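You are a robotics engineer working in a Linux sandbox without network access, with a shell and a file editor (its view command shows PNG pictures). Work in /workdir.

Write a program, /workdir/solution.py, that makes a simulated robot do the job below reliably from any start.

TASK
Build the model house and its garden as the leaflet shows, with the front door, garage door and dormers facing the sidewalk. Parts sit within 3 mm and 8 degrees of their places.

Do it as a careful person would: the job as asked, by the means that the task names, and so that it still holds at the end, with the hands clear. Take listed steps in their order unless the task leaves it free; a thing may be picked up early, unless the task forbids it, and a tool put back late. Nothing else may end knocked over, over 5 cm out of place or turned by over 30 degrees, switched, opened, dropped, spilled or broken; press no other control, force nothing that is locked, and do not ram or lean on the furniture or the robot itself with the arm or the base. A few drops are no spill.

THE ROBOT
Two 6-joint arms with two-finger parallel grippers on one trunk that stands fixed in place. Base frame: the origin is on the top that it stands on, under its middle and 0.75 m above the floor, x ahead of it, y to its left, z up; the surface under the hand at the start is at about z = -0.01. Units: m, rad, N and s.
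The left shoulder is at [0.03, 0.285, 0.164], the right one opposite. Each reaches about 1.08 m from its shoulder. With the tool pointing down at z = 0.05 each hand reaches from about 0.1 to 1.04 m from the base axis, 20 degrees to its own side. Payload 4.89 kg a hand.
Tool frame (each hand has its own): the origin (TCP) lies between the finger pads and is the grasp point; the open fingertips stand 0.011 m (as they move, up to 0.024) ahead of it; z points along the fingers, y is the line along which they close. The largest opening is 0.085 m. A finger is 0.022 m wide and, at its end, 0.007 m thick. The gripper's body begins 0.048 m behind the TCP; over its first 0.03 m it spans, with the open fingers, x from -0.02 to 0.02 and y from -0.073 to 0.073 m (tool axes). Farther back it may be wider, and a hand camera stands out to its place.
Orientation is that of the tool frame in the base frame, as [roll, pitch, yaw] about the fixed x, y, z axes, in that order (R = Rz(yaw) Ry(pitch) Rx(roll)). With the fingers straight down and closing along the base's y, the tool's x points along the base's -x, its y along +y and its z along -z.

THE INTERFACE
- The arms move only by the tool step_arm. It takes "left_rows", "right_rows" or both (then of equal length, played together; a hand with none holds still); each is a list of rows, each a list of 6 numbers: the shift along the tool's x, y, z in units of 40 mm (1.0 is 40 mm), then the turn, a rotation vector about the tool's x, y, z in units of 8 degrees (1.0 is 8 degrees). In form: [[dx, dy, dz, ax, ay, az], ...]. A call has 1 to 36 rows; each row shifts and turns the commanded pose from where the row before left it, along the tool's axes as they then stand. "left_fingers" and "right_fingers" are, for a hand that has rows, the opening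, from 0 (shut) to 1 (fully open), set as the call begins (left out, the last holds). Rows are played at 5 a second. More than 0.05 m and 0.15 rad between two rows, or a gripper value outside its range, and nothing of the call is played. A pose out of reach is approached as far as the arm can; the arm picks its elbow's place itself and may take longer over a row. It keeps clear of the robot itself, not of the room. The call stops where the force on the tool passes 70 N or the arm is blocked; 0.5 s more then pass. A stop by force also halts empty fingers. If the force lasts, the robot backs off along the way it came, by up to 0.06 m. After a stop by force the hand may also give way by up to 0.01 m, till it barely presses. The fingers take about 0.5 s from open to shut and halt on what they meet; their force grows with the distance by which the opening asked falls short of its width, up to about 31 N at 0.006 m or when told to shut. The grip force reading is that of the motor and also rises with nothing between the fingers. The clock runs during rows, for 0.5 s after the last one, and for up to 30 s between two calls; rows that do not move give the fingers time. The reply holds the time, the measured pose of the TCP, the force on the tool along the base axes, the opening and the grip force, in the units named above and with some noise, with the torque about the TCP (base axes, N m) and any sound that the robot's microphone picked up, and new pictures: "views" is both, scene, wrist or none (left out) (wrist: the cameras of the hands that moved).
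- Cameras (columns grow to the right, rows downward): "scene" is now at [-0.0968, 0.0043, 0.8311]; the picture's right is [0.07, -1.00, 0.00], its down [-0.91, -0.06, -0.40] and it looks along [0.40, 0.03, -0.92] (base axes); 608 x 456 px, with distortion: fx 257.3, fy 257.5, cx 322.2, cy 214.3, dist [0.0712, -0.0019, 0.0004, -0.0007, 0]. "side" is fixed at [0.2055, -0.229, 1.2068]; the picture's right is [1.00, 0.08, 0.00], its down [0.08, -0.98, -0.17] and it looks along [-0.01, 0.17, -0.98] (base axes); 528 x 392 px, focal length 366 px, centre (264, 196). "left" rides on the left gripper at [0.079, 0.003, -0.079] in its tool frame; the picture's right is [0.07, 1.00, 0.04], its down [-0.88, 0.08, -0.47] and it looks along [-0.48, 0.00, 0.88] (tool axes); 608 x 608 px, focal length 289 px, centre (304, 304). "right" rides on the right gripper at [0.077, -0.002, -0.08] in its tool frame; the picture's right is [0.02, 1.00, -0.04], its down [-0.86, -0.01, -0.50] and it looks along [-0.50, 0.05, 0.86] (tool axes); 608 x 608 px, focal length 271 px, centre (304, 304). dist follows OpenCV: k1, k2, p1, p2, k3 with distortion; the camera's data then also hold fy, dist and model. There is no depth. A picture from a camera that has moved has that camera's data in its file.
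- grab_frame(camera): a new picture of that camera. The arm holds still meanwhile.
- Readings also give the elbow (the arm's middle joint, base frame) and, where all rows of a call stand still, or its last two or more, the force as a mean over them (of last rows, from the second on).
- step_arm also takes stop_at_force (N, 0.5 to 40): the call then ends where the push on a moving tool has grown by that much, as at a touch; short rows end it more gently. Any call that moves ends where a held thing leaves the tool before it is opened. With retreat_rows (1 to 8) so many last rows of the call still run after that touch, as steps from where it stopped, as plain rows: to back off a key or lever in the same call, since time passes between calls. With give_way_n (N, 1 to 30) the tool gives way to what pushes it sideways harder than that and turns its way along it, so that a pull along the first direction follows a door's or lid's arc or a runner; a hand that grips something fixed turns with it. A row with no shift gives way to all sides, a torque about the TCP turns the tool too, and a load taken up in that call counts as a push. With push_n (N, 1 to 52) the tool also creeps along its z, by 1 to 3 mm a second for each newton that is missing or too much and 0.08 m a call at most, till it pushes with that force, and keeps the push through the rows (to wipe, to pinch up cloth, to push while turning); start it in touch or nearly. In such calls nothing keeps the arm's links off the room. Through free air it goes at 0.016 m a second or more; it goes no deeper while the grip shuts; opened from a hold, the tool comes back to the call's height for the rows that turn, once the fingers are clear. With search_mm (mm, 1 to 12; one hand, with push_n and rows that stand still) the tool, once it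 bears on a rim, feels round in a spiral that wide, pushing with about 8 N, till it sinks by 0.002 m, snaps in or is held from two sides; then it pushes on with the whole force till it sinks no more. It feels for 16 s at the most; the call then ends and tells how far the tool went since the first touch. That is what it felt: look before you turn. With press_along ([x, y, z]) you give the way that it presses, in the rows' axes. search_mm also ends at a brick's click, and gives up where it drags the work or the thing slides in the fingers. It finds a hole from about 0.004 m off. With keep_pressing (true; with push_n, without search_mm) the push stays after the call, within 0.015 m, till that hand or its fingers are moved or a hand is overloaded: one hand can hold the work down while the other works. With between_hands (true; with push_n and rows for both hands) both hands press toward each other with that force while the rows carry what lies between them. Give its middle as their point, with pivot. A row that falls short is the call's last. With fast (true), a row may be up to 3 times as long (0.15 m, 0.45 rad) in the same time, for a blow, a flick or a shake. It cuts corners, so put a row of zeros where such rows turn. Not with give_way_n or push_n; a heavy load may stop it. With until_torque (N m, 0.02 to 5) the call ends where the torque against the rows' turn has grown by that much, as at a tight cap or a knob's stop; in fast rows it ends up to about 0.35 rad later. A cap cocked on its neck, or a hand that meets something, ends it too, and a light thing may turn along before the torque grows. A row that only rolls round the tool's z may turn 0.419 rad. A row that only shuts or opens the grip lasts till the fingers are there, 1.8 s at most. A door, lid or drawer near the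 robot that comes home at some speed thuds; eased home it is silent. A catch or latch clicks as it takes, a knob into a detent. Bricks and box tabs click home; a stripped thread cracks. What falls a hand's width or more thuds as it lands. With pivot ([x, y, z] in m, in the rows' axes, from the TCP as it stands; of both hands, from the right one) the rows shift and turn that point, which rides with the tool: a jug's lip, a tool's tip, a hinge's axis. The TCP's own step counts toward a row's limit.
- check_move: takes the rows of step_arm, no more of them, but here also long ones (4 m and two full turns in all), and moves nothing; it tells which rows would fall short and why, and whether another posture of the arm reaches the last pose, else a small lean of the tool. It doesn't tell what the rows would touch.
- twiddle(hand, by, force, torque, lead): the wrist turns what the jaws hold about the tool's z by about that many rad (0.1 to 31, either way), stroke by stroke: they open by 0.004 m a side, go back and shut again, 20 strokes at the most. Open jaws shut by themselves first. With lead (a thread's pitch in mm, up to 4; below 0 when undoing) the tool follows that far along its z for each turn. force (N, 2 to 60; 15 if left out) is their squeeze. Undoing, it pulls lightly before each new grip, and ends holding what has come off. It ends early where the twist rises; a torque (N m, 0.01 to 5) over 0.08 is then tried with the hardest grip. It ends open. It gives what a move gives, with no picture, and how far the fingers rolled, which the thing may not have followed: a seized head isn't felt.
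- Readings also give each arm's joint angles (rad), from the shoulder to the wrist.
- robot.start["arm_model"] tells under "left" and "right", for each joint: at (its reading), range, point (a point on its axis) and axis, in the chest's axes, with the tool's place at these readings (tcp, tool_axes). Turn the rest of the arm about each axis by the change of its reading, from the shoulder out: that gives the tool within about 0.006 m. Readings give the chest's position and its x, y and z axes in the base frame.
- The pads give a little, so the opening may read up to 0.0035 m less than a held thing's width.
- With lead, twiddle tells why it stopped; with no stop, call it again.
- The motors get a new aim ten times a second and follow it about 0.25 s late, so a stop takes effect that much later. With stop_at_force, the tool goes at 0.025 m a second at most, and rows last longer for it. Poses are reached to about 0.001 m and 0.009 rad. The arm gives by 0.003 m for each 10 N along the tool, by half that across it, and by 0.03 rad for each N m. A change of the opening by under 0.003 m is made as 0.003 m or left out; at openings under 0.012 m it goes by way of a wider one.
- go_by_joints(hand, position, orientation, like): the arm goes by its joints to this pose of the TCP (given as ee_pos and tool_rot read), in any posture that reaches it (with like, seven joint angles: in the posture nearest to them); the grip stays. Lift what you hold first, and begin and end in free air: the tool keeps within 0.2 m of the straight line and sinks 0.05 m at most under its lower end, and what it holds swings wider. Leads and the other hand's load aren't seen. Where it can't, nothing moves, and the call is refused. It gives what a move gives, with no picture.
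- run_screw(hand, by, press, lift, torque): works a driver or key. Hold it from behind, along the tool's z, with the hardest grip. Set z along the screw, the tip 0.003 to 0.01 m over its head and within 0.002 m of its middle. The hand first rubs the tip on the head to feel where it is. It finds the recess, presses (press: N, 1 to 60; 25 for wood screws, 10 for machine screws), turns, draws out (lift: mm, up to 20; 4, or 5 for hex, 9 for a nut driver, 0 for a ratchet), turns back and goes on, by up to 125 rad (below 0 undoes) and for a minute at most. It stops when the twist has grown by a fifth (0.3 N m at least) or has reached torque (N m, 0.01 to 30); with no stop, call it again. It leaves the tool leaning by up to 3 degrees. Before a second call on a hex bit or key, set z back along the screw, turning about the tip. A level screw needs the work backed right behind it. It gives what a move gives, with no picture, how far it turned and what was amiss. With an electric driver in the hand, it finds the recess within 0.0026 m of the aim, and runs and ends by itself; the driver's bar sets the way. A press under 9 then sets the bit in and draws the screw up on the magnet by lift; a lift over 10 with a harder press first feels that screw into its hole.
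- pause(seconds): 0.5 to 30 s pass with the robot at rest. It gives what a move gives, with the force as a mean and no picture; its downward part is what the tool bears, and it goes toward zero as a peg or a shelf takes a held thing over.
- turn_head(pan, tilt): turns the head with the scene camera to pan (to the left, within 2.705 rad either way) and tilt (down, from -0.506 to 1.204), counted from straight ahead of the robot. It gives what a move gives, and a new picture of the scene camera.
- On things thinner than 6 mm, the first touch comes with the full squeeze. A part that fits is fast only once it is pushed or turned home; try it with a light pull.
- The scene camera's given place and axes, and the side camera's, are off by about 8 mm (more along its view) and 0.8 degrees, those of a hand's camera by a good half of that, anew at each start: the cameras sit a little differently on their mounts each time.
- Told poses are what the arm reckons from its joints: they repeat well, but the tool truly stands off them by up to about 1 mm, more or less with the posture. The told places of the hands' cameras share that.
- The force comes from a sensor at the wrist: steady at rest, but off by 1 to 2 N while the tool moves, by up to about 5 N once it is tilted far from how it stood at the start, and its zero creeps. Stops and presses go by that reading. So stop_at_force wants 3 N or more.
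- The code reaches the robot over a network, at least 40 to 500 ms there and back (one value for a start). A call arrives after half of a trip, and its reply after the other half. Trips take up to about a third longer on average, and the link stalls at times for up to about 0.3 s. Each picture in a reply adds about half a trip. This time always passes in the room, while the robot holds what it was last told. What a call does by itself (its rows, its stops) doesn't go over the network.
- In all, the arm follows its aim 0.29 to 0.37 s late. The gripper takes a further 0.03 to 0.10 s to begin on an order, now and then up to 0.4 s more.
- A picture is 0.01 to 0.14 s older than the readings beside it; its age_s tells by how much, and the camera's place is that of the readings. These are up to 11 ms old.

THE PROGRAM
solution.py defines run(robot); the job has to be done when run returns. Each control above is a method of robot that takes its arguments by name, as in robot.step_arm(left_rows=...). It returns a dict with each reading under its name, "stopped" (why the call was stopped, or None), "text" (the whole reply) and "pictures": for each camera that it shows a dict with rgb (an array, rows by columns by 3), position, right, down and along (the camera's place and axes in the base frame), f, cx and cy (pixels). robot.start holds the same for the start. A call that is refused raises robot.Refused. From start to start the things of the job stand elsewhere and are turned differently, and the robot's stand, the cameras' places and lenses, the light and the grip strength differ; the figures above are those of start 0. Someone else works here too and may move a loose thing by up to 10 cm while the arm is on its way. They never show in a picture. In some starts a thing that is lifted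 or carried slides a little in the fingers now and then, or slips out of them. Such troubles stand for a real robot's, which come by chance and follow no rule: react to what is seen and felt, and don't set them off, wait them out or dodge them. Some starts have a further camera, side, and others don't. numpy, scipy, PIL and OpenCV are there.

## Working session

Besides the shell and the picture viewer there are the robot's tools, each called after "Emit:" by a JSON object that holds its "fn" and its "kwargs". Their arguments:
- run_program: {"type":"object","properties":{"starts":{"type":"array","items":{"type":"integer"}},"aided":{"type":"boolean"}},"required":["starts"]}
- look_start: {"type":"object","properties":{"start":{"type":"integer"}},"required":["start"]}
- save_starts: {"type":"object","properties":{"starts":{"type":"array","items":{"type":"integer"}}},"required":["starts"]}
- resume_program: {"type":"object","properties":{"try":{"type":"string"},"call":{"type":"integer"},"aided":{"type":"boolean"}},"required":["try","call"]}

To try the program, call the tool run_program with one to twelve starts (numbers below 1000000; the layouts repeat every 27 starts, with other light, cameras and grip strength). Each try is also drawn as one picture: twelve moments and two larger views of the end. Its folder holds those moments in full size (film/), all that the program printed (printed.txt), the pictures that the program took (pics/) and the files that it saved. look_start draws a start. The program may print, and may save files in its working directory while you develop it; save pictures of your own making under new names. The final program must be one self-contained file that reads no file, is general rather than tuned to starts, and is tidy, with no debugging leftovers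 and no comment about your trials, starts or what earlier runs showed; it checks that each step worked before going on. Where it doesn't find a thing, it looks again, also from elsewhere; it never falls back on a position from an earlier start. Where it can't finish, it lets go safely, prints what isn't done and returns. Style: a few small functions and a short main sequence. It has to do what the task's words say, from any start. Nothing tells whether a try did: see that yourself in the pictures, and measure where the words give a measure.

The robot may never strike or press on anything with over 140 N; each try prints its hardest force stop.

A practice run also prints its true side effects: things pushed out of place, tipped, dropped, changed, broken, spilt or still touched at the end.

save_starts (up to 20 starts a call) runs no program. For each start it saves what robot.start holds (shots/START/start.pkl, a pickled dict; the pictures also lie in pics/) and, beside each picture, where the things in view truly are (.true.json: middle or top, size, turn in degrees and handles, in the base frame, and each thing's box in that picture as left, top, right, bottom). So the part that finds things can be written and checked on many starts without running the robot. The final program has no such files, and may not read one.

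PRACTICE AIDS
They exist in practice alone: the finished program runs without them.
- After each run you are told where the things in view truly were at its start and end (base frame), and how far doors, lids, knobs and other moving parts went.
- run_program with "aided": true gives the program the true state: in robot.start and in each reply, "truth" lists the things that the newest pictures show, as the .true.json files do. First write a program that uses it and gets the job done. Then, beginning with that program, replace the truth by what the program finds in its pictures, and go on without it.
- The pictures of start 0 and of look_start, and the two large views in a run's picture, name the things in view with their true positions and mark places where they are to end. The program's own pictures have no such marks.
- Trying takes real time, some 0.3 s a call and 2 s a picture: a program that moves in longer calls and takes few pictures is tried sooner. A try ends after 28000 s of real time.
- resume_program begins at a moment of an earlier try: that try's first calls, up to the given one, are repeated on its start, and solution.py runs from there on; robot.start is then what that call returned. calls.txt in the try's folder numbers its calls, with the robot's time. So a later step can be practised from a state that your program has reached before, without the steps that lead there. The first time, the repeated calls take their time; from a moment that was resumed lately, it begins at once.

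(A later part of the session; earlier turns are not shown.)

```bash
cd /workdir; cat src/f_robot.py src/g_scene.py
```

```text
# ----------------------------------------------------------------- the robot
# Its links and hands are pictured as balls: x, y, z and radius.

OPEN = 0.085


def strung(a, b, radius, count):
    middles = np.linspace(a, b, count, axis=-2)
    return np.concatenate([middles, np.full_like(middles[..., :1], radius)], -1)


def stuffed(low, high, radius):
    """Balls that fill a box."""
    lines = [np.linspace(a + 0.8 * radius, b - 0.8 * radius, int((b - a) / (1.6 * radius) + 0.8))
             for a, b in zip(low, high)]
    return np.array(list(product(*lines, [radius])))


def fingertips(width):
    """How far the fingertips stand ahead of the TCP."""
    return np.sqrt(0.0575 ** 2 - (width / 2 - 0.0057) ** 2) - 0.033


@cache
def hand_balls(width):
    y, z = 500 * width, 1000 * fingertips(width)
    finger = np.vstack([
        stuffed((-11, y, z - 3.2), (11, y + 7, z), 2), stuffed((-11, y + 1, z - 22), (11, y + 8, z - 3), 4.5),
        stuffed((-11, y + 1, z - 40), (11, y + 14, z - 21), 5),
        stuffed((-14, y + 1, z - 57), (14, y + 33, z - 41), 9),
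        *[strung((x, y + 7.5, z - 46), (x, 13, -77), 9, 5) for x in (-12, 12)],
        strung((0, y + 24, z - 54), (0, 54 + y / 6, -65 - y / 2), 14, 3)])
    body = [*[strung((0, side, -92), (0, side, -150), 36, 3) for side in (-10, 10)],
            stuffed((-32, -18, -72), (32, 18, -51), 8),
            strung((85, 0, -92), (45, 0, -125), 20, 3), strung((-50, -10, -105), (-50, 10, -105), 20, 2)]
    return np.vstack([finger, finger * (1, -1, 1, 1), *body]) / 1000


def placed(T, balls):
    middles = apply(T, balls[:, :3])
    return np.concatenate([middles, np.broadcast_to(balls[:, 3:], middles[..., :1].shape)], -1)


def gap_between(a, b):
    """The least gap between two sets of balls, for each of many postures."""
    p, q = a[..., :3], b[..., :3]
    squares = dot(p, p)[..., None] + dot(q, q)[..., None, :] - 2 * p @ np.swapaxes(q, -1, -2)
    return (np.sqrt(abs(squares)) - a[..., 3:] - b[..., None, :, 3]).min((-1, -2))


def behind(balls, eye, rays, slack):
    """Which of the rays from the eye pass one of the balls within the slack."""
    sight, radius = balls[:, :3] - eye, balls[:, 3] + slack
    apart = norm(sight, axis=1) > radius + 0.015
    return (rays @ sight[apart].T > np.sqrt((dot(sight, sight) - radius ** 2)[apart])).any(-1)


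def camera_pose(picture):
    axes = np.c_[picture["right"], picture["down"], picture["along"]]
    return pose(picture["position"], Rotation.from_matrix(axes).as_matrix())


class Arm:
    """One arm: its last readings, what it can reach, and its moves and pictures."""

    def __init__(self, robot, name):
        self.robot, self.name, self.other, self.held, self.hold = robot, name, None, None, None
        self.shoulder = np.add(robot.start["chest position"], robot.start["arm_model"][name]["point"][0])
        self.side = np.sign(self.shoulder[1])
        away = 140 * DEG * self.side
        self.parked = pose(self.shoulder + 0.48 * heading(away) + 0.19 * Z, turn(away * Z) @ DOWN)
        self.read(robot.start)
        self.camera = robot.start["pictures"][name]
        self.mount = inv(self.T) @ camera_pose(self.camera)
        self.lens, self.slack, self.white = np.eye(4), 0.008, None

    def read(self, reply):
        name = self.name
        self.T = pose(reply[name + "_ee_pos"], Rotation.from_euler("xyz", reply[name + "_tool_rot"]).as_matrix())
        self.width, self.force = reply[name + "_width"], np.array(reply[name + "_force"])
        if self.held:
            self.held.T = self.T @ self.hold

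    def wrist(self, place, z):
        """The wrist's middle, the direction of the elbow's axis and that of the wrist's second axis."""
        middle = place - 0.242 * z
        x, y, _ = np.moveaxis(middle - self.shoulder, -1, 0)
        across = heading(np.arctan2(y, x) + self.side * np.arcsin(np.minimum(0.134 / np.hypot(x, y), 1)) + 90 * DEG)
        return middle, across, unit(np.cross(z, across))

    def links(self, T):
        """The balls of base and upper arm, of the forearm and of the wrist, and whether T is in reach."""
        z, shoulder = T[..., :3, 2], self.shoulder + 0 * place_of(T)
        middle, across, axis = self.wrist(place_of(T), z)
        end, inward, ahead = middle - 0.1 * axis, -self.side * across, np.cross(across, Z)
        out, up = dot(end - shoulder, ahead), (end - shoulder)[..., 2]
        span = np.hypot(out, up)
        lean = np.arctan2(out, up) - np.arccos(np.clip((0.425 ** 2 - 0.392 ** 2 + span ** 2) / (0.85 * span), -1, 1))
        elbow = shoulder + 0.425 * (np.sin(lean)[..., None] * ahead + np.cos(lean)[..., None] * Z)
        upper = [strung(shoulder - 0.14 * Z, shoulder + 0.02 * Z, 0.062, 5),
                 strung(shoulder + 0.04 * inward, shoulder + 0.158 * inward, 0.062, 4),
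                 strung(shoulder + 0.138 * inward, elbow + 0.138 * inward, 0.053, 12)]
        fore = [strung(elbow + 0.027 * inward, elbow + 0.147 * inward, 0.06, 3),
                strung(elbow + 0.007 * inward, end - 0.127 * inward, 0.042, 10)]
        wrist = [strung(end - 0.147 * inward, end, 0.042, 5), strung(end, middle + 0.01 * axis, 0.042, 4),
                 strung(middle - 0.02 * z, middle + 0.1 * z, 0.042, 4)]
        reached = (span < 0.805) & (out > 0.05) & (dot(middle - shoulder, ahead) > 0.08)
        reached &= (abs(dot(z, across)) < 0.88) & (abs(self.bearings(T)[..., 6]) < 3)
        reached &= (ahead[..., 0] > 0) | (self.side * ahead[..., 1] > 0.22)
        return *(np.concatenate(group, -2) for group in (upper, fore, wrist)), reached

    def balls(self, T):
        return np.concatenate([*self.links(T)[:3], placed(T, hand_balls(self.width))], -2)

    def can_take(self, poses, spare=0.0):
        """Which of the poses the arm reaches without coming close to itself or the other arm."""
        upper, fore, wrist, fine = self.links(poses)
        hand = placed(poses, np.array([(0, 0, -0.11, 0.05), (0.085, 0, -0.092, 0.022), (-0.05, 0, -0.1, 0.025),
                                       *product([0], (-0.05, 0.05), (-0.075, -0.04, -0.005), [0.025])]))
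        other = np.vstack(self.other.links(self.other.parked)[:2])
        for a, b, least in ((wrist, upper, 0.046), (hand, upper, 0.034), (hand, fore, 0.03),
                            (wrist, other, 0.035), (hand, other, 0.03), (fore, other, 0.035)):
            fine[fine] = gap_between(a[fine], b if b is other else b[fine]) > least + spare
        return fine

    def bearings(self, T):
        """A pose as angle, distance and height from the shoulder, direction of the fingers, and roll."""
        x, y, height = np.moveaxis(place_of(T) - self.shoulder, -1, 0)
        angle, z = np.arctan2(y, x), T[..., :3, 2]
        axis = self.wrist(place_of(T), z)[2]
        return np.stack([angle, np.hypot(x, y), height, dot(z, heading(angle)), dot(z, heading(angle + 90 * DEG)),
                         z[..., 2], np.arctan2(dot(axis, T[..., :3, 1]), -dot(axis, T[..., :3, 0]))], -1)

    def poses_at(self, bearings):
        angle, distance, height, out, aside, up, roll = bearings.T[..., None]
        ahead = heading(angle[:, 0])
        place = self.shoulder + distance * ahead + height * Z
        z = unit(out * ahead + aside * np.cross(Z, ahead) + up * Z)
        axis = self.wrist(place, z)[2]
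        x = -axis * np.cos(roll) - np.cross(z, axis) * np.sin(roll)
        return pose(place, np.stack([x, np.cross(z, x), z], -1))

    def way(self, stops, stride):
        """Poses at most a stride apart, from here through the stops, easing into each."""
        poses = [self.T]
        for a, b in pairwise(self.bearings(np.array([self.T, *stops]))):
            rough = self.poses_at(np.linspace(a, b, 21))
            hops = inv(rough[:-1]) @ rough[1:]
            count = int(20 * max(norm(place_of(hops), axis=1).max(), norm(turn_of(hops), axis=1).max() / 3) / stride) + 1
            shares = np.convolve(np.ones(count), (0.25, 0.5, 0.25)).cumsum() / count
            poses += list(self.poses_at(a + np.outer(shares, b - a)))
        return np.array(poses)

    def move(self, *stops, stride=0.047, opening=None, wait=0, **guards):
        """Moves through the stops, then stands for some rows; tells why the move was cut short, if it was."""
        poses = self.way(stops, stride)
        rows = [[*place_of(hop) / 0.04, *turn_of(hop) / (8 * DEG)] for hop in inv(poses[:-1]) @ poses[1:]]
        rows = np.array(rows + [[0] * 6] * wait, float)
        if opening is not None:
            guards[self.name + "_fingers"] = float(np.clip(opening / OPEN, 0, 1))
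        for first in range(0, len(rows), 36):
            reply = self.robot.step_arm(**{self.name + "_rows": rows[first:first + 36].tolist()}, **guards)
            self.read(reply)
            if reply["stopped"]:
                return reply["stopped"]
        return None

    def blank_view(self, T, balls):
        """A view without a picture, free wherever the balls don't cover it."""
        view = View(None, T, self.camera["f"], np.array([self.camera["cx"], self.camera["cy"]]) - 0.5, None)
        rows, columns = self.camera["rgb"].shape[:2]
        rays = view.rays(np.dstack(np.meshgrid(np.arange(0.5, columns, 2), np.arange(0.5, rows, 2))))
        slack = np.where(balls[:, 3] > 0.04, 0.016, self.slack)
        covered = np.array([behind(balls, view.eye, row, slack) for row in rays]).repeat(2, 0).repeat(2, 1)
        return replace(view, free=ndimage.binary_erosion(~covered[:rows, :columns], iterations=2))

    def look(self):
        """A new view, tinted so that the table, which fills most of the first one, is grey."""
        picture = self.robot.grab_frame(camera=self.name)["pictures"][self.name]
        self.T = camera_pose(picture) @ inv(self.mount)
        image = cv2.GaussianBlur(picture["rgb"].astype(np.float32), (0, 0), 0.6)
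        robot = np.vstack([self.balls(self.T), self.other.balls(self.other.T)])
        view = self.blank_view(camera_pose(picture) @ self.lens, robot)
        if self.white is None:
            self.white = np.percentile(image[view.free], 65, axis=0).astype(np.float32)
        return replace(view, image=image * (TABLE_SHADE / self.white))


# ------------------------------------------------- getting about above the table

CLEAR = 0.015


class Scene:
    """The arms and all that is known to stand around them."""

    def __init__(self, robot):
        self.arms = left, right = Arm(robot, "left"), Arm(robot, "right")
        left.other, right.other = right, left
        self.table, self.scale, self.unknown = -0.005, 0.001, 0.29
        self.fixed = [Thing(shape, pose(place * (X + Y), np.eye(3) / 1000))
                      for shape, place in ((POST, 0), (STAND, left.shoulder), (STAND, right.shoulder))]
        self.built, self.loose, self.views = [], [], []

    def things(self, *but):
        return [thing for thing in self.fixed + self.built + self.loose if thing not in but]

    def missing(self):
        kit = Counter([RACK, *(step.shape for step in STEPS)])
        return list((kit - Counter(thing.shape for thing in self.things())).elements())


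class Obstacles:
    """Tells how much room an arm and its load have among the things."""

    def __init__(self, scene, *but):
        self.floor = scene.table + scene.unknown
        self.points = KDTree(np.vstack([apply(thing.T, thing.shape.points) for thing in scene.things(*but)]),
                             balanced_tree=False)

    def gap(self, balls, enough=0.03):
        gaps = np.where(balls[..., 3] < 0.05, balls[..., 2] - balls[..., 3] - self.floor, enough).min(1)
        for radius in np.unique(balls[:1, :, 3]):
            middles = balls[:, balls[0, :, 3] == radius, :3]
            gaps = np.minimum(gaps, self.points.query(middles, distance_upper_bound=radius + enough)[0].min(1) - radius)
        return gaps

    def allow(self, arm, poses, least, width, load=(), spare=0.0):
        """Which of the poses the arm can take while hand and load keep the least gap."""
        fine = self.gap(placed(poses, np.vstack([hand_balls(width), *load])), least + 1e-4) > least
        if fine.any():
            fine[fine] = arm.can_take(poses[fine], spare)
            fine[fine] = self.gap(np.concatenate(arm.links(poses[fine])[:3], 1)[:, 10:]) > 0.018 + spare
        return fine


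def load_balls(shape, hold):
    return [np.pad(apply(hold, np.vstack([some(shape.corners, 40), some(shape.points, 120)])), ((0, 0), (0, 1)))]


def load_of(arm):
    return load_balls(arm.held.shape, arm.hold) if arm.held else []


def detours(arm, start, goal):
    """Lists of stops between two poses: none, then ever higher ones, then ones chosen by chance."""
    ends = arm.bearings(np.array([start, goal]))
    yield []
    for height, distance in product(np.arange(ends[:, 2].max(), 0.25, 0.025), (None, 0.4)):
        stops = np.linspace(*ends, 4)
        stops[:, 2] = height
        stops[1:3, 1] = distance
        yield list(arm.poses_at(stops if distance else stops[::3]))
    chance = np.random.default_rng(0)
    for spread in np.linspace(0.3, 2, 400):
        stops = np.linspace(*ends, 7)[[1, 5]] + chance.normal(size=(2, 7)) * spread * (0.2, 0.08, 0.08, 0.2, 0.2, 0, 1)
        yield list(arm.poses_at(stops + spread * np.array([0, 0.03, 0.08, 0, 0, 0, 0])))


def travel(scene, arm, goal, opening=None):
    """Goes to the goal through free air, once the other arm is out of the way."""
    if norm(place_of(arm.other.T - arm.other.parked)) > 0.02 and goal is not arm.parked:
        travel(scene, arm.other, arm.other.parked)
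    obstacles, load, width = Obstacles(scene, arm.held), load_of(arm), max(arm.width, opening or 0)
    for stops in detours(arm, arm.T, goal):
        if obstacles.allow(arm, arm.way([*stops, goal], 0.06)[2:-2], 0, width, load).all():
            way = arm.way([*stops, goal], 0.008)
            midway = np.all([norm(way - end, axis=(1, 2)) > 0.02 for end in (arm.T, goal)], 0)
            if obstacles.allow(arm, way[midway], 0.7 * CLEAR, width, load).all():
                return reach(arm, *stops, goal, opening=opening)
    raise Setback("no free way was found")


def reach(arm, *stops, wait=2, **options):
    """Moves as told and makes sure that the hand got there."""
    stopped = arm.move(*stops, wait=wait, **options)
    if stopped or norm(place_of(arm.T - stops[-1])) > 0.012:
        raise Setback(stopped or "the arm fell short")


# ------------------------------------------------------------- looking around


def aimed(arm, target, roll, tilt, distance):
    """The tool's pose for a picture of the target; roll and tilt, in degrees, say from which side."""
    x, y, _ = target - arm.shoulder
    axes = turn((np.arctan2(y, x) + arm.side * roll * DEG) * Z) @ turn(-tilt * DEG * Y) @ DOWN
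    return pose(target - axes @ (place_of(arm.mount) + distance * turn(-12 * DEG * Y) @ Z), axes)


def in_sight(scene, view, spots, sight):
    seen = view.shows(spots) & (norm(spots - view.eye, axis=1) < sight)
    seen[seen] = ~hidden_by(scene.fixed + scene.built, view, spots[seen])
    return seen


def lookouts(scene, arm, spots, distance):
    """Free poses of the arm, each with its camera's place and the spots that it would show."""
    poses = np.array([aimed(arm, spot, roll, tilt, distance) for spot in some(spots, 12 + len(spots) // 16)
                      for roll in range(-135, 181, 45) for tilt in (-10, 20, 40)])
    blank = arm.blank_view(arm.mount @ arm.lens, hand_balls(OPEN))
    for T in poses[Obstacles(scene).allow(arm, poses, 1.5 * CLEAR, OPEN, spare=0.01)]:
        view = replace(blank, T=T @ blank.T)
        covered = behind(np.vstack(arm.links(T)[:2]), view.eye, unit(spots - view.eye), 0.025)
        yield arm, T, view.eye, in_sight(scene, view, spots, 1.35 * distance) & ~covered


def look_at(scene, spots, distance, times, views=()):
    """Takes pictures till each spot has been seen so many times, from different sides."""
    options = [option for arm in scene.arms for option in lookouts(scene, arm, spots, distance)]
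    views, wanted = list(views), np.full(len(spots), float(times))
    for count in range(60 if options else 0):
        if count == len(views):
            worth = np.array([seen @ np.maximum(wanted, 0) for *_, seen in options])
            if worth.max() <= 0.008 * len(spots):
                break
            cost = [0.3 + norm(place_of(T - arm.T)) + 0.15 * norm(axes_of(T) - axes_of(arm.T)) for arm, T, *_ in options]
            arm, T, *_ = options.pop(np.argmax(worth / np.square(cost) * (worth > 0.008 * len(spots))))
            travel(scene, arm, T, OPEN)
            views.append(arm.look())
        wanted -= in_sight(scene, views[count], spots, 1.35 * distance)
        options = [option for option in options if norm(option[2] - views[count].eye) > 0.3 * distance]
        if not options:
            break
    return views


def grid(xs, ys, z=0.0):
    return np.array(list(product(xs, ys, [z])))


def find_plate(scene, arm):
    """A first idea of where the base plate lies, from high above the table."""
    for x, y in product((0.28, 0.38), (0, 0.2, -0.15)):
        travel(scene, arm, aimed(arm, np.array([x, y, 0]), 50, 5, 0.42), OPEN)
        view = arm.look()
        layers = Layers([view], grid((0, 0.7), (-0.5, 0.5), scene.table), 0.006, sight=0.6)
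        for plate in layers.guesses(PLATE, pose(PLATE_HEIGHT * scene.scale * Z, np.eye(3) * scene.scale), 1):
            return plate
    raise Setback("the base plate wasn't found")


def circle_plate(scene, arm, plate):
    """Views of the plate from all sides."""
    poses = np.array([aimed(arm, apply(plate.T, x * X), *side) for x, *side in (
        (0, 160, 0, 0.26), (70, 90, 20, 0.25), (0, 45, 25, 0.33), (-90, 20, -5, 0.24), (90, 0, -5, 0.24),
        (-50, -60, 20, 0.25), (0, -120, 15, 0.28))])
    for T in poses[Obstacles(scene).allow(arm, poses, CLEAR, OPEN, spare=0.005)]:
        travel(scene, arm, T, OPEN)
        yield arm.look()


def calibrate(arm, plate, views):
    """Measures the plate, the kit's size and how the arm's camera sits; gives the views set right."""
    spread = np.array([0.01, 0.01, 0.01, 0, 0, 0.05, 0.05, *[0.005] * 3, *[0.01] * 3, 0.001, 0.001])
    for shape, pictures, reaches in ((LAWN, [in_green(view) for view in views], (24, 20, 16, 12, 8, 6, 4, 3)),
                                     (PLATE, views, (3, 2, 1.5))):
        def moved(x):
            return nudge(x[:6], plate.middle) @ plate.T @ pose(axes=np.eye(3) * (1 + x[6]))

        def sights(x):
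            T = nudge(np.r_[0 * Z, x[13:], 0], plate.middle) @ moved(x)
            return [(shape, T, replace(view, T=view.T @ arm.lens @ nudge(x[7:13])), ()) for view in pictures]

        found = adjust(sights, spread, reaches)
        plate.T, arm.lens, arm.slack = moved(found), arm.lens @ nudge(found[7:13]), 0
    return [replace(view, T=view.T @ arm.lens) for view in views]


def take_in_room(scene):
    """Finds the plate, and from it the table's height, the leaflet and the wall."""
    for arm in scene.arms:
        bearings = arm.bearings(arm.T)
        bearings[1:3] = 0.44, 0.19
        reach(arm, raised(arm.T, 0.03), *arm.poses_at(bearings[None]), wait=0)
    plate, leaflet, wall = find_plate(scene, scene.arms[0]), Thing(LEAFLET, None), Thing(ROOM, None)
    scene.built, scene.fixed, scene.unknown = [plate], scene.fixed + [leaflet, wall], 0.1
    for arm in (None, *scene.arms):
        scene.views += calibrate(arm, plate, list(circle_plate(scene, arm, plate))) if arm else []
        scene.scale, scene.table = norm(plate.T[:3, 0]), apply(plate.T, -PLATE_HEIGHT * Z)[2]
        wall.T = pose(apply(plate.T, -PLATE_HEIGHT * Z), axes_of(plate.T) / 1000)
        leaflet.T = wall.T @ pose(175 * Y, np.eye(3) * 1.25)
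    leaflet.T = find_leaflet(scene.views, wall.T).T
    scene.top = apply(wall.T, grid(range(-560, 561, 40), range(-320, 401, 40), 15))


def take_stock(scene, spots, distance, views=()):
    """Looks over a stretch of the table and brings the list of loose things up to date."""
    scene.unknown = 0.1
    views = look_at(scene, spots, distance, 3, views)
    for thing in list(scene.loose):
        if len(best_views(views, thing.middle, 3, scene.things(thing))) > 1:
            if checked(thing, views, scene.things(thing), hops=[]).score < 0.8 * FOUND:
                scene.loose.remove(thing)
    region, size = spots * (X + Y) + scene.table * Z, pose(axes=np.eye(3) * scene.scale)
    for ways in (1, 9):
        if scene.missing():
            scene.loose += find(scene.missing(), views, region, scene.things(), lambda shape: size @ rests(shape)[:ways])
    scene.unknown = 0
```

```bash
cd /workdir; cat src/h_handling.py; cat dev/t_log.py dev/t_depth.py dev/build.py
```

```text
# -------------------------------------------------------------- choosing a grip

TIGHT, TO_TAKE, TO_LET_GO = 0.0015, 0.012, 0.006


@dataclass
class Grip:
    """A part's pose in the tool's frame, the width between the fingers, and how poor a grip that is."""
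    hold: np.ndarray
    width: float
    cost: float


@cache
def grips_on(shape, scale):
    """The grips in which both pads bear flat on the shape, the firm, upright and central ones first."""
    grips, top = [], shape.corners[:, 2].max()
    for yaw, tilt in product(range(0, 360 // min(len(shape.turns), 4), 90), range(-165, 181, 15)):
        axes = turn(yaw * DEG * Z) @ turn(tilt * DEG * Y) @ DOWN
        skin, flat = shape.skin @ axes * scale, abs(shape.outward @ axes[:, 1]) > 0.97
        for aside, height in product((0, -6, 6, -12, 12, -22, 22, -35, 35), np.arange(2.5, top, 2.5)):
            tips = (aside * heading(yaw * DEG) + height * Z) @ axes * scale
            between = (abs(skin[:, 0] - tips[0]) < 0.011) & (abs(skin[:, 2] - tips[2] + 0.016) < 0.016)
            width = round(2 * abs(skin[between, 1]).max(initial=0), 4)
            touched = skin[between & flat & (abs(skin[:, 1]) > width / 2 - 0.0005)]
            if len(touched) > 12 and width < OPEN - TO_LET_GO:
                area, middle = 12e6 * np.sqrt(abs(np.linalg.det(np.cov(touched[:, ::2].T)))), touched.mean(0)
                off_pad = abs(middle - tips + 0.009 * Z) @ (50, 0, 20)
                cost = 50 / (area + 30) + (tilt / 50) ** 2 + 30 * norm(axes[:2] @ middle) + off_pad
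                grips.append(Grip(pose(fingertips(width) * Z - tips, axes.T * scale), width, cost))
    return sorted(grips, key=lambda grip: grip.cost)


def backed(T, distance):
    """The pose drawn back upward, square to the line along which the fingers close."""
    return pose(np.multiply.outer(distance, unit(Z - T[2, 1] * T[:3, 1]))) @ T


def headroom(obstacles, arm, T, width, load=(), least=0.0):
    """How far the hand has to back off from a pose to be in free air; zero if it can't."""
    distances = np.arange(0.005, 0.17, 0.005)
    free = obstacles.allow(arm, backed(T, distances), CLEAR, width, load)
    way = backed(T, distances[:free.argmax() + 1])
    return distances[free.argmax()] * (free.any() and obstacles.allow(arm, way, least, width).all())


def within_reach(arm, places, grip, checks):
    """Those of a part's places at which the arm can hold it with this grip."""
    places = places[(places @ inv(grip.hold))[:, 2, 2] < -0.45]
    for obstacles, wider in checks:
        if len(places):
            width = min(grip.width + wider, OPEN)
            places = places[obstacles.allow(arm, places @ inv(grip.hold), TIGHT, width, spare=0.004)]
    return places


def awkwardness(scene, arm, T):
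    """Grows with the wrist's roll and with a view past the fingertips that is blocked."""
    view = View(None, T @ arm.mount, None, None, None)
    return abs(arm.bearings(T)[6]) ** 2 + 10 * hidden_by(scene.built, view, apply(T, [0.02 * Z])).sum()


def plan_carry(scene, part, places):
    """An arm and a grip that take the part to one of the places, and the part's pose at both ends."""
    with_part, without_part = Obstacles(scene), Obstacles(scene, part)
    ends = [(part.T @ part.shape.turns, with_part, TO_TAKE), (places, without_part, TO_LET_GO)]
    arms = sorted(scene.arms, key=lambda arm: abs(norm((part.middle - arm.shoulder)[:2]) - 0.45))
    for grip, arm in product(grips_on(part.shape, scene.scale), arms):
        chosen = []
        for options, obstacles, wider in ends[::-1]:
            options = within_reach(arm, options, grip, [(without_part, 0), (obstacles, wider)])
            for T in sorted(options, key=lambda T: awkwardness(scene, arm, T @ inv(grip.hold))):
                hand = T @ inv(grip.hold)
                if (headroom(obstacles, arm, hand, min(grip.width + wider, OPEN), least=TIGHT)
                        and headroom(without_part, arm, hand, grip.width, load_balls(part.shape, grip.hold))):
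                    chosen.insert(0, T)
                    break
            else:
                break
        else:
            return arm, grip, *chosen
    return None


# --------------------------------------------------------------- handling parts

SQUEEZE = 0.002
GRIPPED = (0.001, 0.001, 0.0002, 0.002, 0.002, 0.02)
STEADY = (0.0001, 0.0001, 0.0002, 0.003, 0.003, 0.003)
SLID = (0.0005, 0.0005, 0.004, 0.01, 0.05, 0.01)


def pick_up(scene, arm, part, grip):
    opening, others = min(grip.width + TO_TAKE, OPEN), scene.things(part)
    height = headroom(Obstacles(scene), arm, part.T @ inv(grip.hold), opening)
    travel(scene, arm, backed(part.T @ inv(grip.hold), height), opening)
    seen = checked(part, [arm.look()], others, SHIFTS)
    say("hover", seen.score, (seen.middle - part.middle) * 1e3)
    if seen.score < 0.8 * FOUND:
        raise Setback("it is no longer where it was")
    part.T = seen.T
    goal = part.T @ inv(grip.hold)
    reach(arm, backed(goal, height - 0.004), goal, stride=0.004, stop_at_force=6, wait=0)
    reach(arm, arm.T, opening=grip.width - SQUEEZE)
    if not -0.0015 < arm.width - grip.width < 0.0025:
        raise Setback("the fingers didn't close on it as they should")
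    seen = fitted(part, [arm.look()], GRIPPED, others=others)
    say("gripped", seen.score, (seen.middle - part.middle) @ axes_of(arm.T) * 1e3, arm.width, grip.width)
    arm.held, arm.hold = part, inv(arm.T) @ seen.T
    rise(scene, arm)


def rise(scene, arm):
    height = headroom(Obstacles(scene, arm.held), arm, arm.T, arm.width, load_of(arm), -1)
    reach(arm, backed(arm.T, height or 0.05), stride=0.012, wait=0)


def measure_hold(scene, arm, view):
    """Sees whether the held part has slid in the fingers, and how it sits there now."""
    held, across = replace(arm.held, T=arm.T @ arm.hold), arm.T[:3, 1]
    steady = fitted(held, [view], STEADY, (3, 2), scene.built)
    slid = fitted(held, [view], (*SLID, 0.6 / held.shape.radius), (16, 12, 8, 6, 4, 3, 2), scene.built,
                  np.c_[np.cross(across, Z), across, Z])
    slid.T = pose(slid.middle, axes_of(slid.T) * scene.scale) @ pose(-held.shape.middle)
    say("hold", *[(round(t.score, 2), (t.middle - held.middle) @ axes_of(arm.T) * 1e3, turn_of(t.T @ inv(held.T)) @ axes_of(arm.T) / DEG) for t in (steady, slid)])
    arm.held.T = (slid if slid.score > 1.25 * steady.score else steady).T
    arm.hold = inv(arm.T) @ arm.held.T


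def seeming_shift(scene, bearer, view):
    """How far the built things of a kind seem to be off their places in a view."""
    middle = np.mean([thing.middle for thing in scene.built if thing.shape is bearer], 0)

    def shift(x, shape):
        return nudge(x[:6], view.eye) @ nudge(x[6:] * (shape is bearer), middle)

    def sights(x):
        return [(thing.shape, shift(x, thing.shape) @ thing.T, view, scene.things(thing)) for thing in scene.built]

    spread = np.array([*[0.0007] * 3, *[0.002] * 3, 0.0004, 0.0004, 0, 0, 0, 0.006])
    x = adjust(sights, spread, (4, 3, 2, 1.5))
    say("seat", x * 1e3)
    return shift(x, bearer)


def put_in(scene, arm, step, seat):
    """Brings the held part over its seat and lowers it in."""
    goal, rim = seat @ inv(arm.hold), step.depth * scene.scale
    height = headroom(Obstacles(scene, arm.held), arm, goal, arm.width, load_of(arm), -1)
    travel(scene, arm, raised(goal, height))
    reach(arm, raised(goal, height - 0.005), stride=0.003, stop_at_force=6)
    for attempt in range(4):
        view = arm.look()
        measure_hold(scene, arm, view)
        goal = seeming_shift(scene, step.bearer, view) @ seat @ inv(arm.hold)
        height = place_of(arm.T - goal)[2]
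        say("aim", place_of(goal - arm.T) * 1e3, turn_of(goal @ inv(arm.T)) / DEG)
        if not arm.move(raised(goal, height), raised(goal, rim + 0.002), stride=0.003, stop_at_force=5):
            arm.move(raised(goal, -0.012), stride=0.001, stop_at_force=5)
        left = place_of(arm.T - goal)[2]
        say("TOUCH", step.name, "left", round(left / scene.scale, 2), "off", place_of(arm.T - goal) * 1e3, arm.force)
        if left < rim - 0.0025:
            return left
        reach(arm, raised(arm.T, 0.009), raised(arm.T, 0.005), stride=0.003)
    raise Setback("it doesn't go in")


def let_go(scene, arm):
    arm.held = None
    reach(arm, arm.T, opening=arm.width + TO_LET_GO)
    rise(scene, arm)

# ---- dev logging
import pickle, time, traceback
np.set_printoptions(precision=4,suppress=True,linewidth=220)
def say(*a): print('[%.0f]'%time.process_time(),*a,file=open('log.txt','a'))
class Recorder:
    def __init__(s,robot):
        s.robot=robot;s.start=robot.start;s.Refused=robot.Refused;s.n=0;s.f=open('calls.pkl','wb');s.keep('start',{},robot.start)
    def keep(s,name,kw,o):
        o=dict(o);o['pictures']={k:dict(p,rgb=cv2.imencode('.png',p['rgb'])[1]) for k,p in o.get('pictures',{}).items() if k in('left','right')}
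        pickle.dump((name,kw,o),s.f);s.f.flush()
    def __getattr__(s,name):
        def call(**kw):
            o=getattr(s.robot,name)(**kw);s.n+=1;s.keep(name,kw,o);s.last=o
            if name=='step_arm':
                h='left' if 'left_rows' in kw else 'right'
                say('  #%d'%s.n,h,len(kw[h+'_rows']),'t',o['time'],o[h+'_ee_pos'],'F',o[h+'_force'],'w',o[h+'_width'],o['stopped'] or '',{k:v for k,v in o.items() if k not in s.start and 'allow a turn' not in k and 'mean' not in k} or '')
            else: say('  #%d'%s.n,name,kw)
            return o
        return call
def run(robot):
    robot=Recorder(robot);scene=Scene(robot)
    take_in_room(scene)
    take_stock(scene,scene.top,.28,scene.views)
    say('scale',scene.scale,'table',scene.table,len(scene.missing()),[round(t.score,2) for t in scene.loose])
    dz={}
    for step in STEPS:
        say('=====',step.name)
        try:
            part=[t for t in scene.loose if t.shape is step.shape][0]
            base=dz.get(step.bearer,0) if step.bearer in (DECK,COLUMN) else 0
            seat=scene.built[0].T@pose(step.seat+base*Z)
            arm,grip,part.T,seat=plan_carry(scene,part,seat@part.shape.turns)
            robot.keep('state',dict(step=step.name,part=part.T,seat=seat,things=[[([k for k,v in globals().items() if v is t.shape][0],t.T) for t in g] for g in (scene.fixed,scene.built,scene.loose)],lens=[a.lens for a in scene.arms],white=[a.white for a in scene.arms],table=scene.table,scale=scene.scale,top=scene.top),{})
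            pick_up(scene,arm,part,grip)
            left=put_in(scene,arm,step,seat)
            dz[step.shape]=base+left/scene.scale

            let_go(scene,arm)
            part.T=raised(seat,left);scene.loose.remove(part);scene.built.append(part)
            arm.move(arm.T);arm.look()
        except Exception as e:
            say(traceback.format_exc());print('FAIL',step.name,e);return
"""build.py [dev files...]: solution.py = src/*.py + dev tails"""
import glob,sys
open('/workdir/solution.py','w').write(''.join(open(f).read() for f in sorted(glob.glob('/workdir/src/*.py'))+['/workdir/dev/'+a for a in sys.argv[1:]]))
```

```bash
cd /workdir; cat dev/core.py dev/fake.py dev/rec.py dev/rep.py dev/plans.py dev/lg.sh dev/tl.py dev/geo.py dev/util.py dev/sub.py; ls runs; df -h . | tail -1
```

```text
import glob as _g, os as _o
for _f in sorted(_g.glob('/workdir/src/*.py')): exec(compile(open(_f).read(),_f,'exec'))
from geo import *
import time
class Fake:
    Refused=Exception
    def __init__(s,n):
        s.start=pickle.load(open(f'../shots/{n}/start.pkl','rb'));s.o=dict(s.start);s.t=0;s.calls=0
    def T(s,h): return pose(s.o[h+'_ee_pos'],Rotation.from_euler('xyz',s.o[h+'_tool_rot']).as_matrix())
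    def step_arm(s,**kw):
        h='left' if 'left_rows' in kw else 'right';T=s.T(h);s.calls+=1
        for r in np.array(kw[h+'_rows']):
            assert norm(r[:3])*.04<=.05 and norm(r[3:])*8*DEG<=.15,r
            T=T@pose(r[:3]*.04,turn(r[3:]*8*DEG));s.t+=.2
        s.t+=.7;s.o[h+'_ee_pos']=T[:3,3];s.o[h+'_tool_rot']=Rotation.from_matrix(T[:3,:3]).as_euler('xyz')
        if h+'_fingers' in kw: s.o[h+'_width']=kw[h+'_fingers']*.085
        return s.o
    def grab_frame(s,camera):
        p=dict(s.start['pictures'][camera]);T0=pose(s.start[camera+'_ee_pos'],Rotation.from_euler('xyz',s.start[camera+'_tool_rot']).as_matrix())
        C=s.T(camera)@inv(T0)@camera_pose(p);p.update(position=C[:3,3],right=C[:3,0],down=C[:3,1],along=C[:3,2]);return {'pictures':{camera:p}}
from geo import *
import core,time,os,sys,glob,json
NAMES={'brick ground floor':'GROUND_FLOOR','upper floor':'UPPER_FLOOR','main roof':'MAIN_ROOF','dormer':'DORMER','chimney':'CHIMNEY','brick garage':'GARAGE','garage roof':'GARAGE_ROOF','porch deck':'DECK','porch roof':'PORCH_ROOF','porch column':'COLUMN','round model tree':'ROUND_TREE','model cypress':'CYPRESS','model hedge':'HEDGE','picket fence':'FENCE'}
def nameof(s): return [k for k,v in vars(core).items() if v is s][0]
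def calls(run):
    with open(f'/workdir/runs/{run}/calls.pkl','rb') as f:
        while True:
            try: yield pickle.load(f)
            except EOFError: return
def dec(o): return dict(o,pictures={k:dict(p,rgb=cv2.imdecode(p['rgb'],1)) for k,p in o['pictures'].items()})
class Rec:
    def __init__(s,run):
        s.run=run;s.C=list(calls(run));s.start=dec(s.C[0][2]);s.scene=Scene(s);s.A={a.name:a for a in s.scene.arms}
        s.pics=[i for i,c in enumerate(s.C) if c[0]=='grab_frame'];s.layout=int(run.split('start')[1])%27
    def grab_frame(s,camera): return dec(s.C[s.i][2])
    def hand(s,i): return s.A[s.C[i][1]['camera']]
    def view(s,i):
        s.i=j=i
        while 'left_ee_pos' not in s.C[j][2]: j-=1
        for a in s.A.values(): a.read(s.C[j][2])
        return s.hand(i).look()
    def room(s):
        todo=list(s.pics)
        def circle(scene,arm,plate):
            for k in range(7):
                if s.hand(todo[0]) is arm: yield s.view(todo.pop(0))
        keep=core.reach,core.travel,core.circle_plate
        core.reach=lambda *a,**k:0;core.travel=lambda *a,**k:s.view(todo.pop(0));core.circle_plate=circle
        take_in_room(s.scene);core.reach,core.travel,core.circle_plate=keep;s.rest=todo;return s.scene
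    def truth(s):
        out={}
        for f in glob.glob(f'/workdir/shots/{s.layout}/pics/*.true.json'):
            for t in json.load(open(f))['things']: out[t['name'],tuple(t['centre'])]=t
        return [Thing(getattr(core,NAMES[t['name']]),pose((*t['centre'][:2],s.scene.table),turn(t['yaw']*DEG*Z)*s.scene.scale)) for t in out.values()]
def paint(v,things,others=()):
    im=np.clip(v.image*1.15,0,255).astype('u1');im[~v.free]//=2
    for t in things:
        for q in expected_edges(t.shape,t.T,v,[o for o in others if o is not t])[2]: cv2.circle(im,tuple((q*16).astype(int)),6,(255,0,255),-1,cv2.LINE_AA,4)
    return im[::-1,::-1]
"""replay of a recorded build"""
from rec import *
core.say=lambda *a:0
class Rep(Rec):
    def __init__(s,run):
        super().__init__(run);s.states=[i for i,c in enumerate(s.C) if c[0]=='state']
    def load(s,k):
        i=s.states[k];d=s.C[i][1];sc=s.scene
        sc.fixed,sc.built,sc.loose=[[Thing(getattr(core,n),T) for n,T in g] for g in d['things']]
        sc.table,sc.scale,sc.top,sc.unknown=d['table'],d['scale'],d['top'],0
        for a,l,w in zip(sc.arms,d['lens'],d['white']): a.lens,a.white,a.slack,a.held=l,w,0,None
        end=(s.states+[1e9])[k+1]
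        return d,[p for p in s.pics if i<p<end]
from rec import *
from fake import Fake
def scene_of(k):
    f=Fake(k);sc=Scene(f);d=pickle.load(open(f'scene{k}.pkl','rb'))
    sc.fixed,sc.built,sc.loose=[[Thing(getattr(core,n),T) for n,T in g] for g in d['things']]
    sc.table,sc.scale,sc.top,sc.unknown=d['table'],d['scale'],d['top'],0
    return f,sc
if __name__=='__main__':
  for k in map(int,sys.argv[1:]):
    f,sc=scene_of(k)
    for st in STEPS:
        part=[t for t in sc.loose if t.shape is st.shape][0];seat=sc.built[0].T@pose(st.seat)
        t0=time.time();G=grips_on(part.shape,sc.scale);t1=time.time();p=plan_carry(sc,part,seat@part.shape.turns);t2=time.time()
        if p:
            arm,g,a,b=p;H=inv(seat)@b@inv(g.hold);tip=apply(H,fingertips(g.width)*Z)
            print(st.name.ljust(17),arm.name[0],len(G),[i for i,x in enumerate(G) if x is g][0],'%.2f w%.1f'%(g.cost,g.width*1e3),'tip',tip.round(1),'x',axes_of(H)[:,0].round(2),'z',axes_of(H)[:,2].round(2),'%.1f %.1f'%(t1-t0,t2-t1))
        else: print(st.name,'NONE',t2-t1)
        sc.loose.remove(part);part.T=seat;sc.built.append(part)
#!/bin/bash
# lg.sh run : compact log
sed 's/array//g; s/np.float64//g; s/: the force on the tool changed.*asked/ FORCE/; s/; the commanded pose is now the measured one//' /workdir/runs/$1/log.txt | python3 -c "
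import sys,re
for l in sys.stdin:
    if '  #' not in l: l=re.sub(r'(\d\.\d\d)\d+',r'\1',l)
    print(re.sub(r' +',' ',re.sub(r'^\[\d+\] ','',l)).replace(',','').rstrip()[:200])"
"""tl.py run [name]: truth timeline (changes)"""
from rec import *
last={};n=0
for name,kw,o in calls(sys.argv[1]):
    n+=name not in('start','state')
    for t in o.get('truth',[]):
        if len(sys.argv)>2 and not any(a in t['name'] for a in sys.argv[2:]): continue
        L=last.setdefault(t['name'],[]);c=np.array(t['centre'])
        if all(norm(c-p)>.0025 or abs(t['tilt']-q)>2 for p,q in L):
            if n>100 or len(L)>=1+(t['name'] in('dormer','porch column','round model tree')): print(n,t['name'],c,t['yaw'],t['tilt'])
            L.append((c,t['tilt']))
from core import *
from util import sheet,pickle,Image
np.set_printoptions(precision=3,suppress=True,linewidth=200)
def mkview(p,mask=True):
    im=p['rgb'].astype('f4')
    free=np.ones(im.shape[:2],bool)
    if mask:
        g=cv2.GaussianBlur(im,(0,0),1.5);dark=(g.max(2)<60)&(np.ptp(g,axis=2)<14)
        dark=ndimage.binary_closing(np.pad(dark,12,'edge'),iterations=7)[12:-12,12:-12]
        lab,n=ndimage.label(dark);m=np.isin(lab,np.setdiff1d(lab[-1],[0]));m[:270]=0
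        free=~ndimage.binary_dilation(m,iterations=9)
    free[:4]=free[-4:]=0;free[:,:4]=free[:,-4:]=0
    U,_,V=np.linalg.svd(np.c_[p['right'],p['down'],p['along']])
    return View(cv2.GaussianBlur(im,(0,0),.6),pose(p['position'],U@V),p['f'],np.array([p['cx'],p['cy']])-.5,free)
def draw(v,items,zoom=4,pad=12,size=None):
    px=np.vstack([expected_edges(s,T,v)[2] for s,T in items]+[np.zeros((0,2))])
    if not len(px): return Image.new('RGB',(size or 50,size or 50))
    c=(px.min(0)+px.max(0))/2;r=np.ptp(px,axis=0).max()/2+pad
    if size: zoom=size/(2*r)
    M=np.array([[zoom,0,-(c[0]-r)*zoom],[0,zoom,-(c[1]-r)*zoom]]);n=int(round(2*r*zoom))
    im=np.clip(cv2.warpAffine(v.image,M,(n,n),flags=cv2.INTER_CUBIC)*1.2,0,255).astype('u1')
    for q in px@M[:,:2].T+M[:,2]: cv2.circle(im,(int(q[0]*16),int(q[1]*16)),14,(255,0,255),-1,cv2.LINE_AA,4)
    return Image.fromarray(im[::-1,::-1])
def solve(state,x,sig,reaches,loss=.4):
    """state(x)-> list of (shape,T,view); x prior at its start with sigma sig"""
    x0=x.copy();x=x.copy()
    for reach in reaches:
        S=state(x);obs=[]
        for s,T,v in S:
            k,P,px,n=expected_edges(s,T,v)
            d,w=nearest_edges(v,px,n,reach) if len(k) else (np.zeros(0),)*2
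            obs.append((k,px,n,d,w))
        f=lambda S:np.concatenate([dot(v.pixels(apply(T,s.edges[o[0]]))-o[1],o[2]) for (s,T,v),o in zip(S,obs)])
        J=np.stack([f(state(x+1e-6*sig*e))*1e6 for e in np.eye(len(x))],1)
        d,w=[np.concatenate([o[i] for o in obs]) for i in (3,4)];st=np.zeros(len(x))
        for c in (reach/2,reach/4,max(loss,reach/8),max(loss,reach/8)):
            W=w/(1+((d-J@st)/c)**2)**2*4
            st=np.linalg.solve(J.T@(W[:,None]*J)+np.eye(len(x)),J.T@(W*d)-(x-x0)/sig)
        x+=st*sig
    print('median residual',np.median(abs(d-J@st)),len(d))
    return x
import json, glob, numpy as np, os, pickle, cv2
from PIL import Image
def load(path):
    d=json.load(open(path.replace('.png','.json')))
    for k in ('position','right','down','along'): d[k]=np.array(d[k])
    d['rgb']=np.array(Image.open(path).convert('RGB'))
    return d
def ray(p,u,v):
    x,y=(u-p['cx'])/p['f'],(v-p['cy'])/p.get('fy',p['f'])
    if 'dist' in p:
        K=np.array([[p['f'],0,p['cx']],[0,p['fy'],p['cy']],[0,0,1]])
        x,y=cv2.undistortPoints(np.array([[[u,v]]],float),K,np.array(p['dist']))[0,0]
    d=p['right']*x+p['down']*y+p['along']
    return d/np.linalg.norm(d)
def tri(obs):
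    A=np.zeros((3,3));b=np.zeros(3)
    for p,u,v in obs:
        d=ray(p,u,v);M=np.eye(3)-np.outer(d,d);A+=M;b+=M@p['position']
    return np.linalg.solve(A,b)
def onz(p,u,v,z):
    d=ray(p,u,v);return p['position']+d*(z-p['position'][2])/d[2]
def sheet(ims,cols,path,size=None):
    ims=[Image.fromarray(i) if isinstance(i,np.ndarray) else (Image.open(i) if isinstance(i,str) else i) for i in ims]
    if size: ims=[i.resize(size,Image.LANCZOS) for i in ims]
    w=max(i.width for i in ims);h=max(i.height for i in ims)
    W=Image.new('RGB',(cols*w,-(-len(ims)//cols)*h))
    for k,i in enumerate(ims): W.paste(i,((k%cols)*w,(k//cols)*h))
    W.save(path)
def sub(p,a,b):
    p='/workdir/'+p;s=open(p).read();assert s.count(a)==1,(p,a,s.count(a));open(p,'w').write(s.replace(a,b))
003_start0
004_start0
005_start0
006_start16
006_start2
007_start1
008_start1
008_start26
008_start5
008_start8
009_start1
009_start26
009_start5
009_start8
010_start26
010_start5
010_start8
/dev/vda        252G  2.8G   79G   4% /
```

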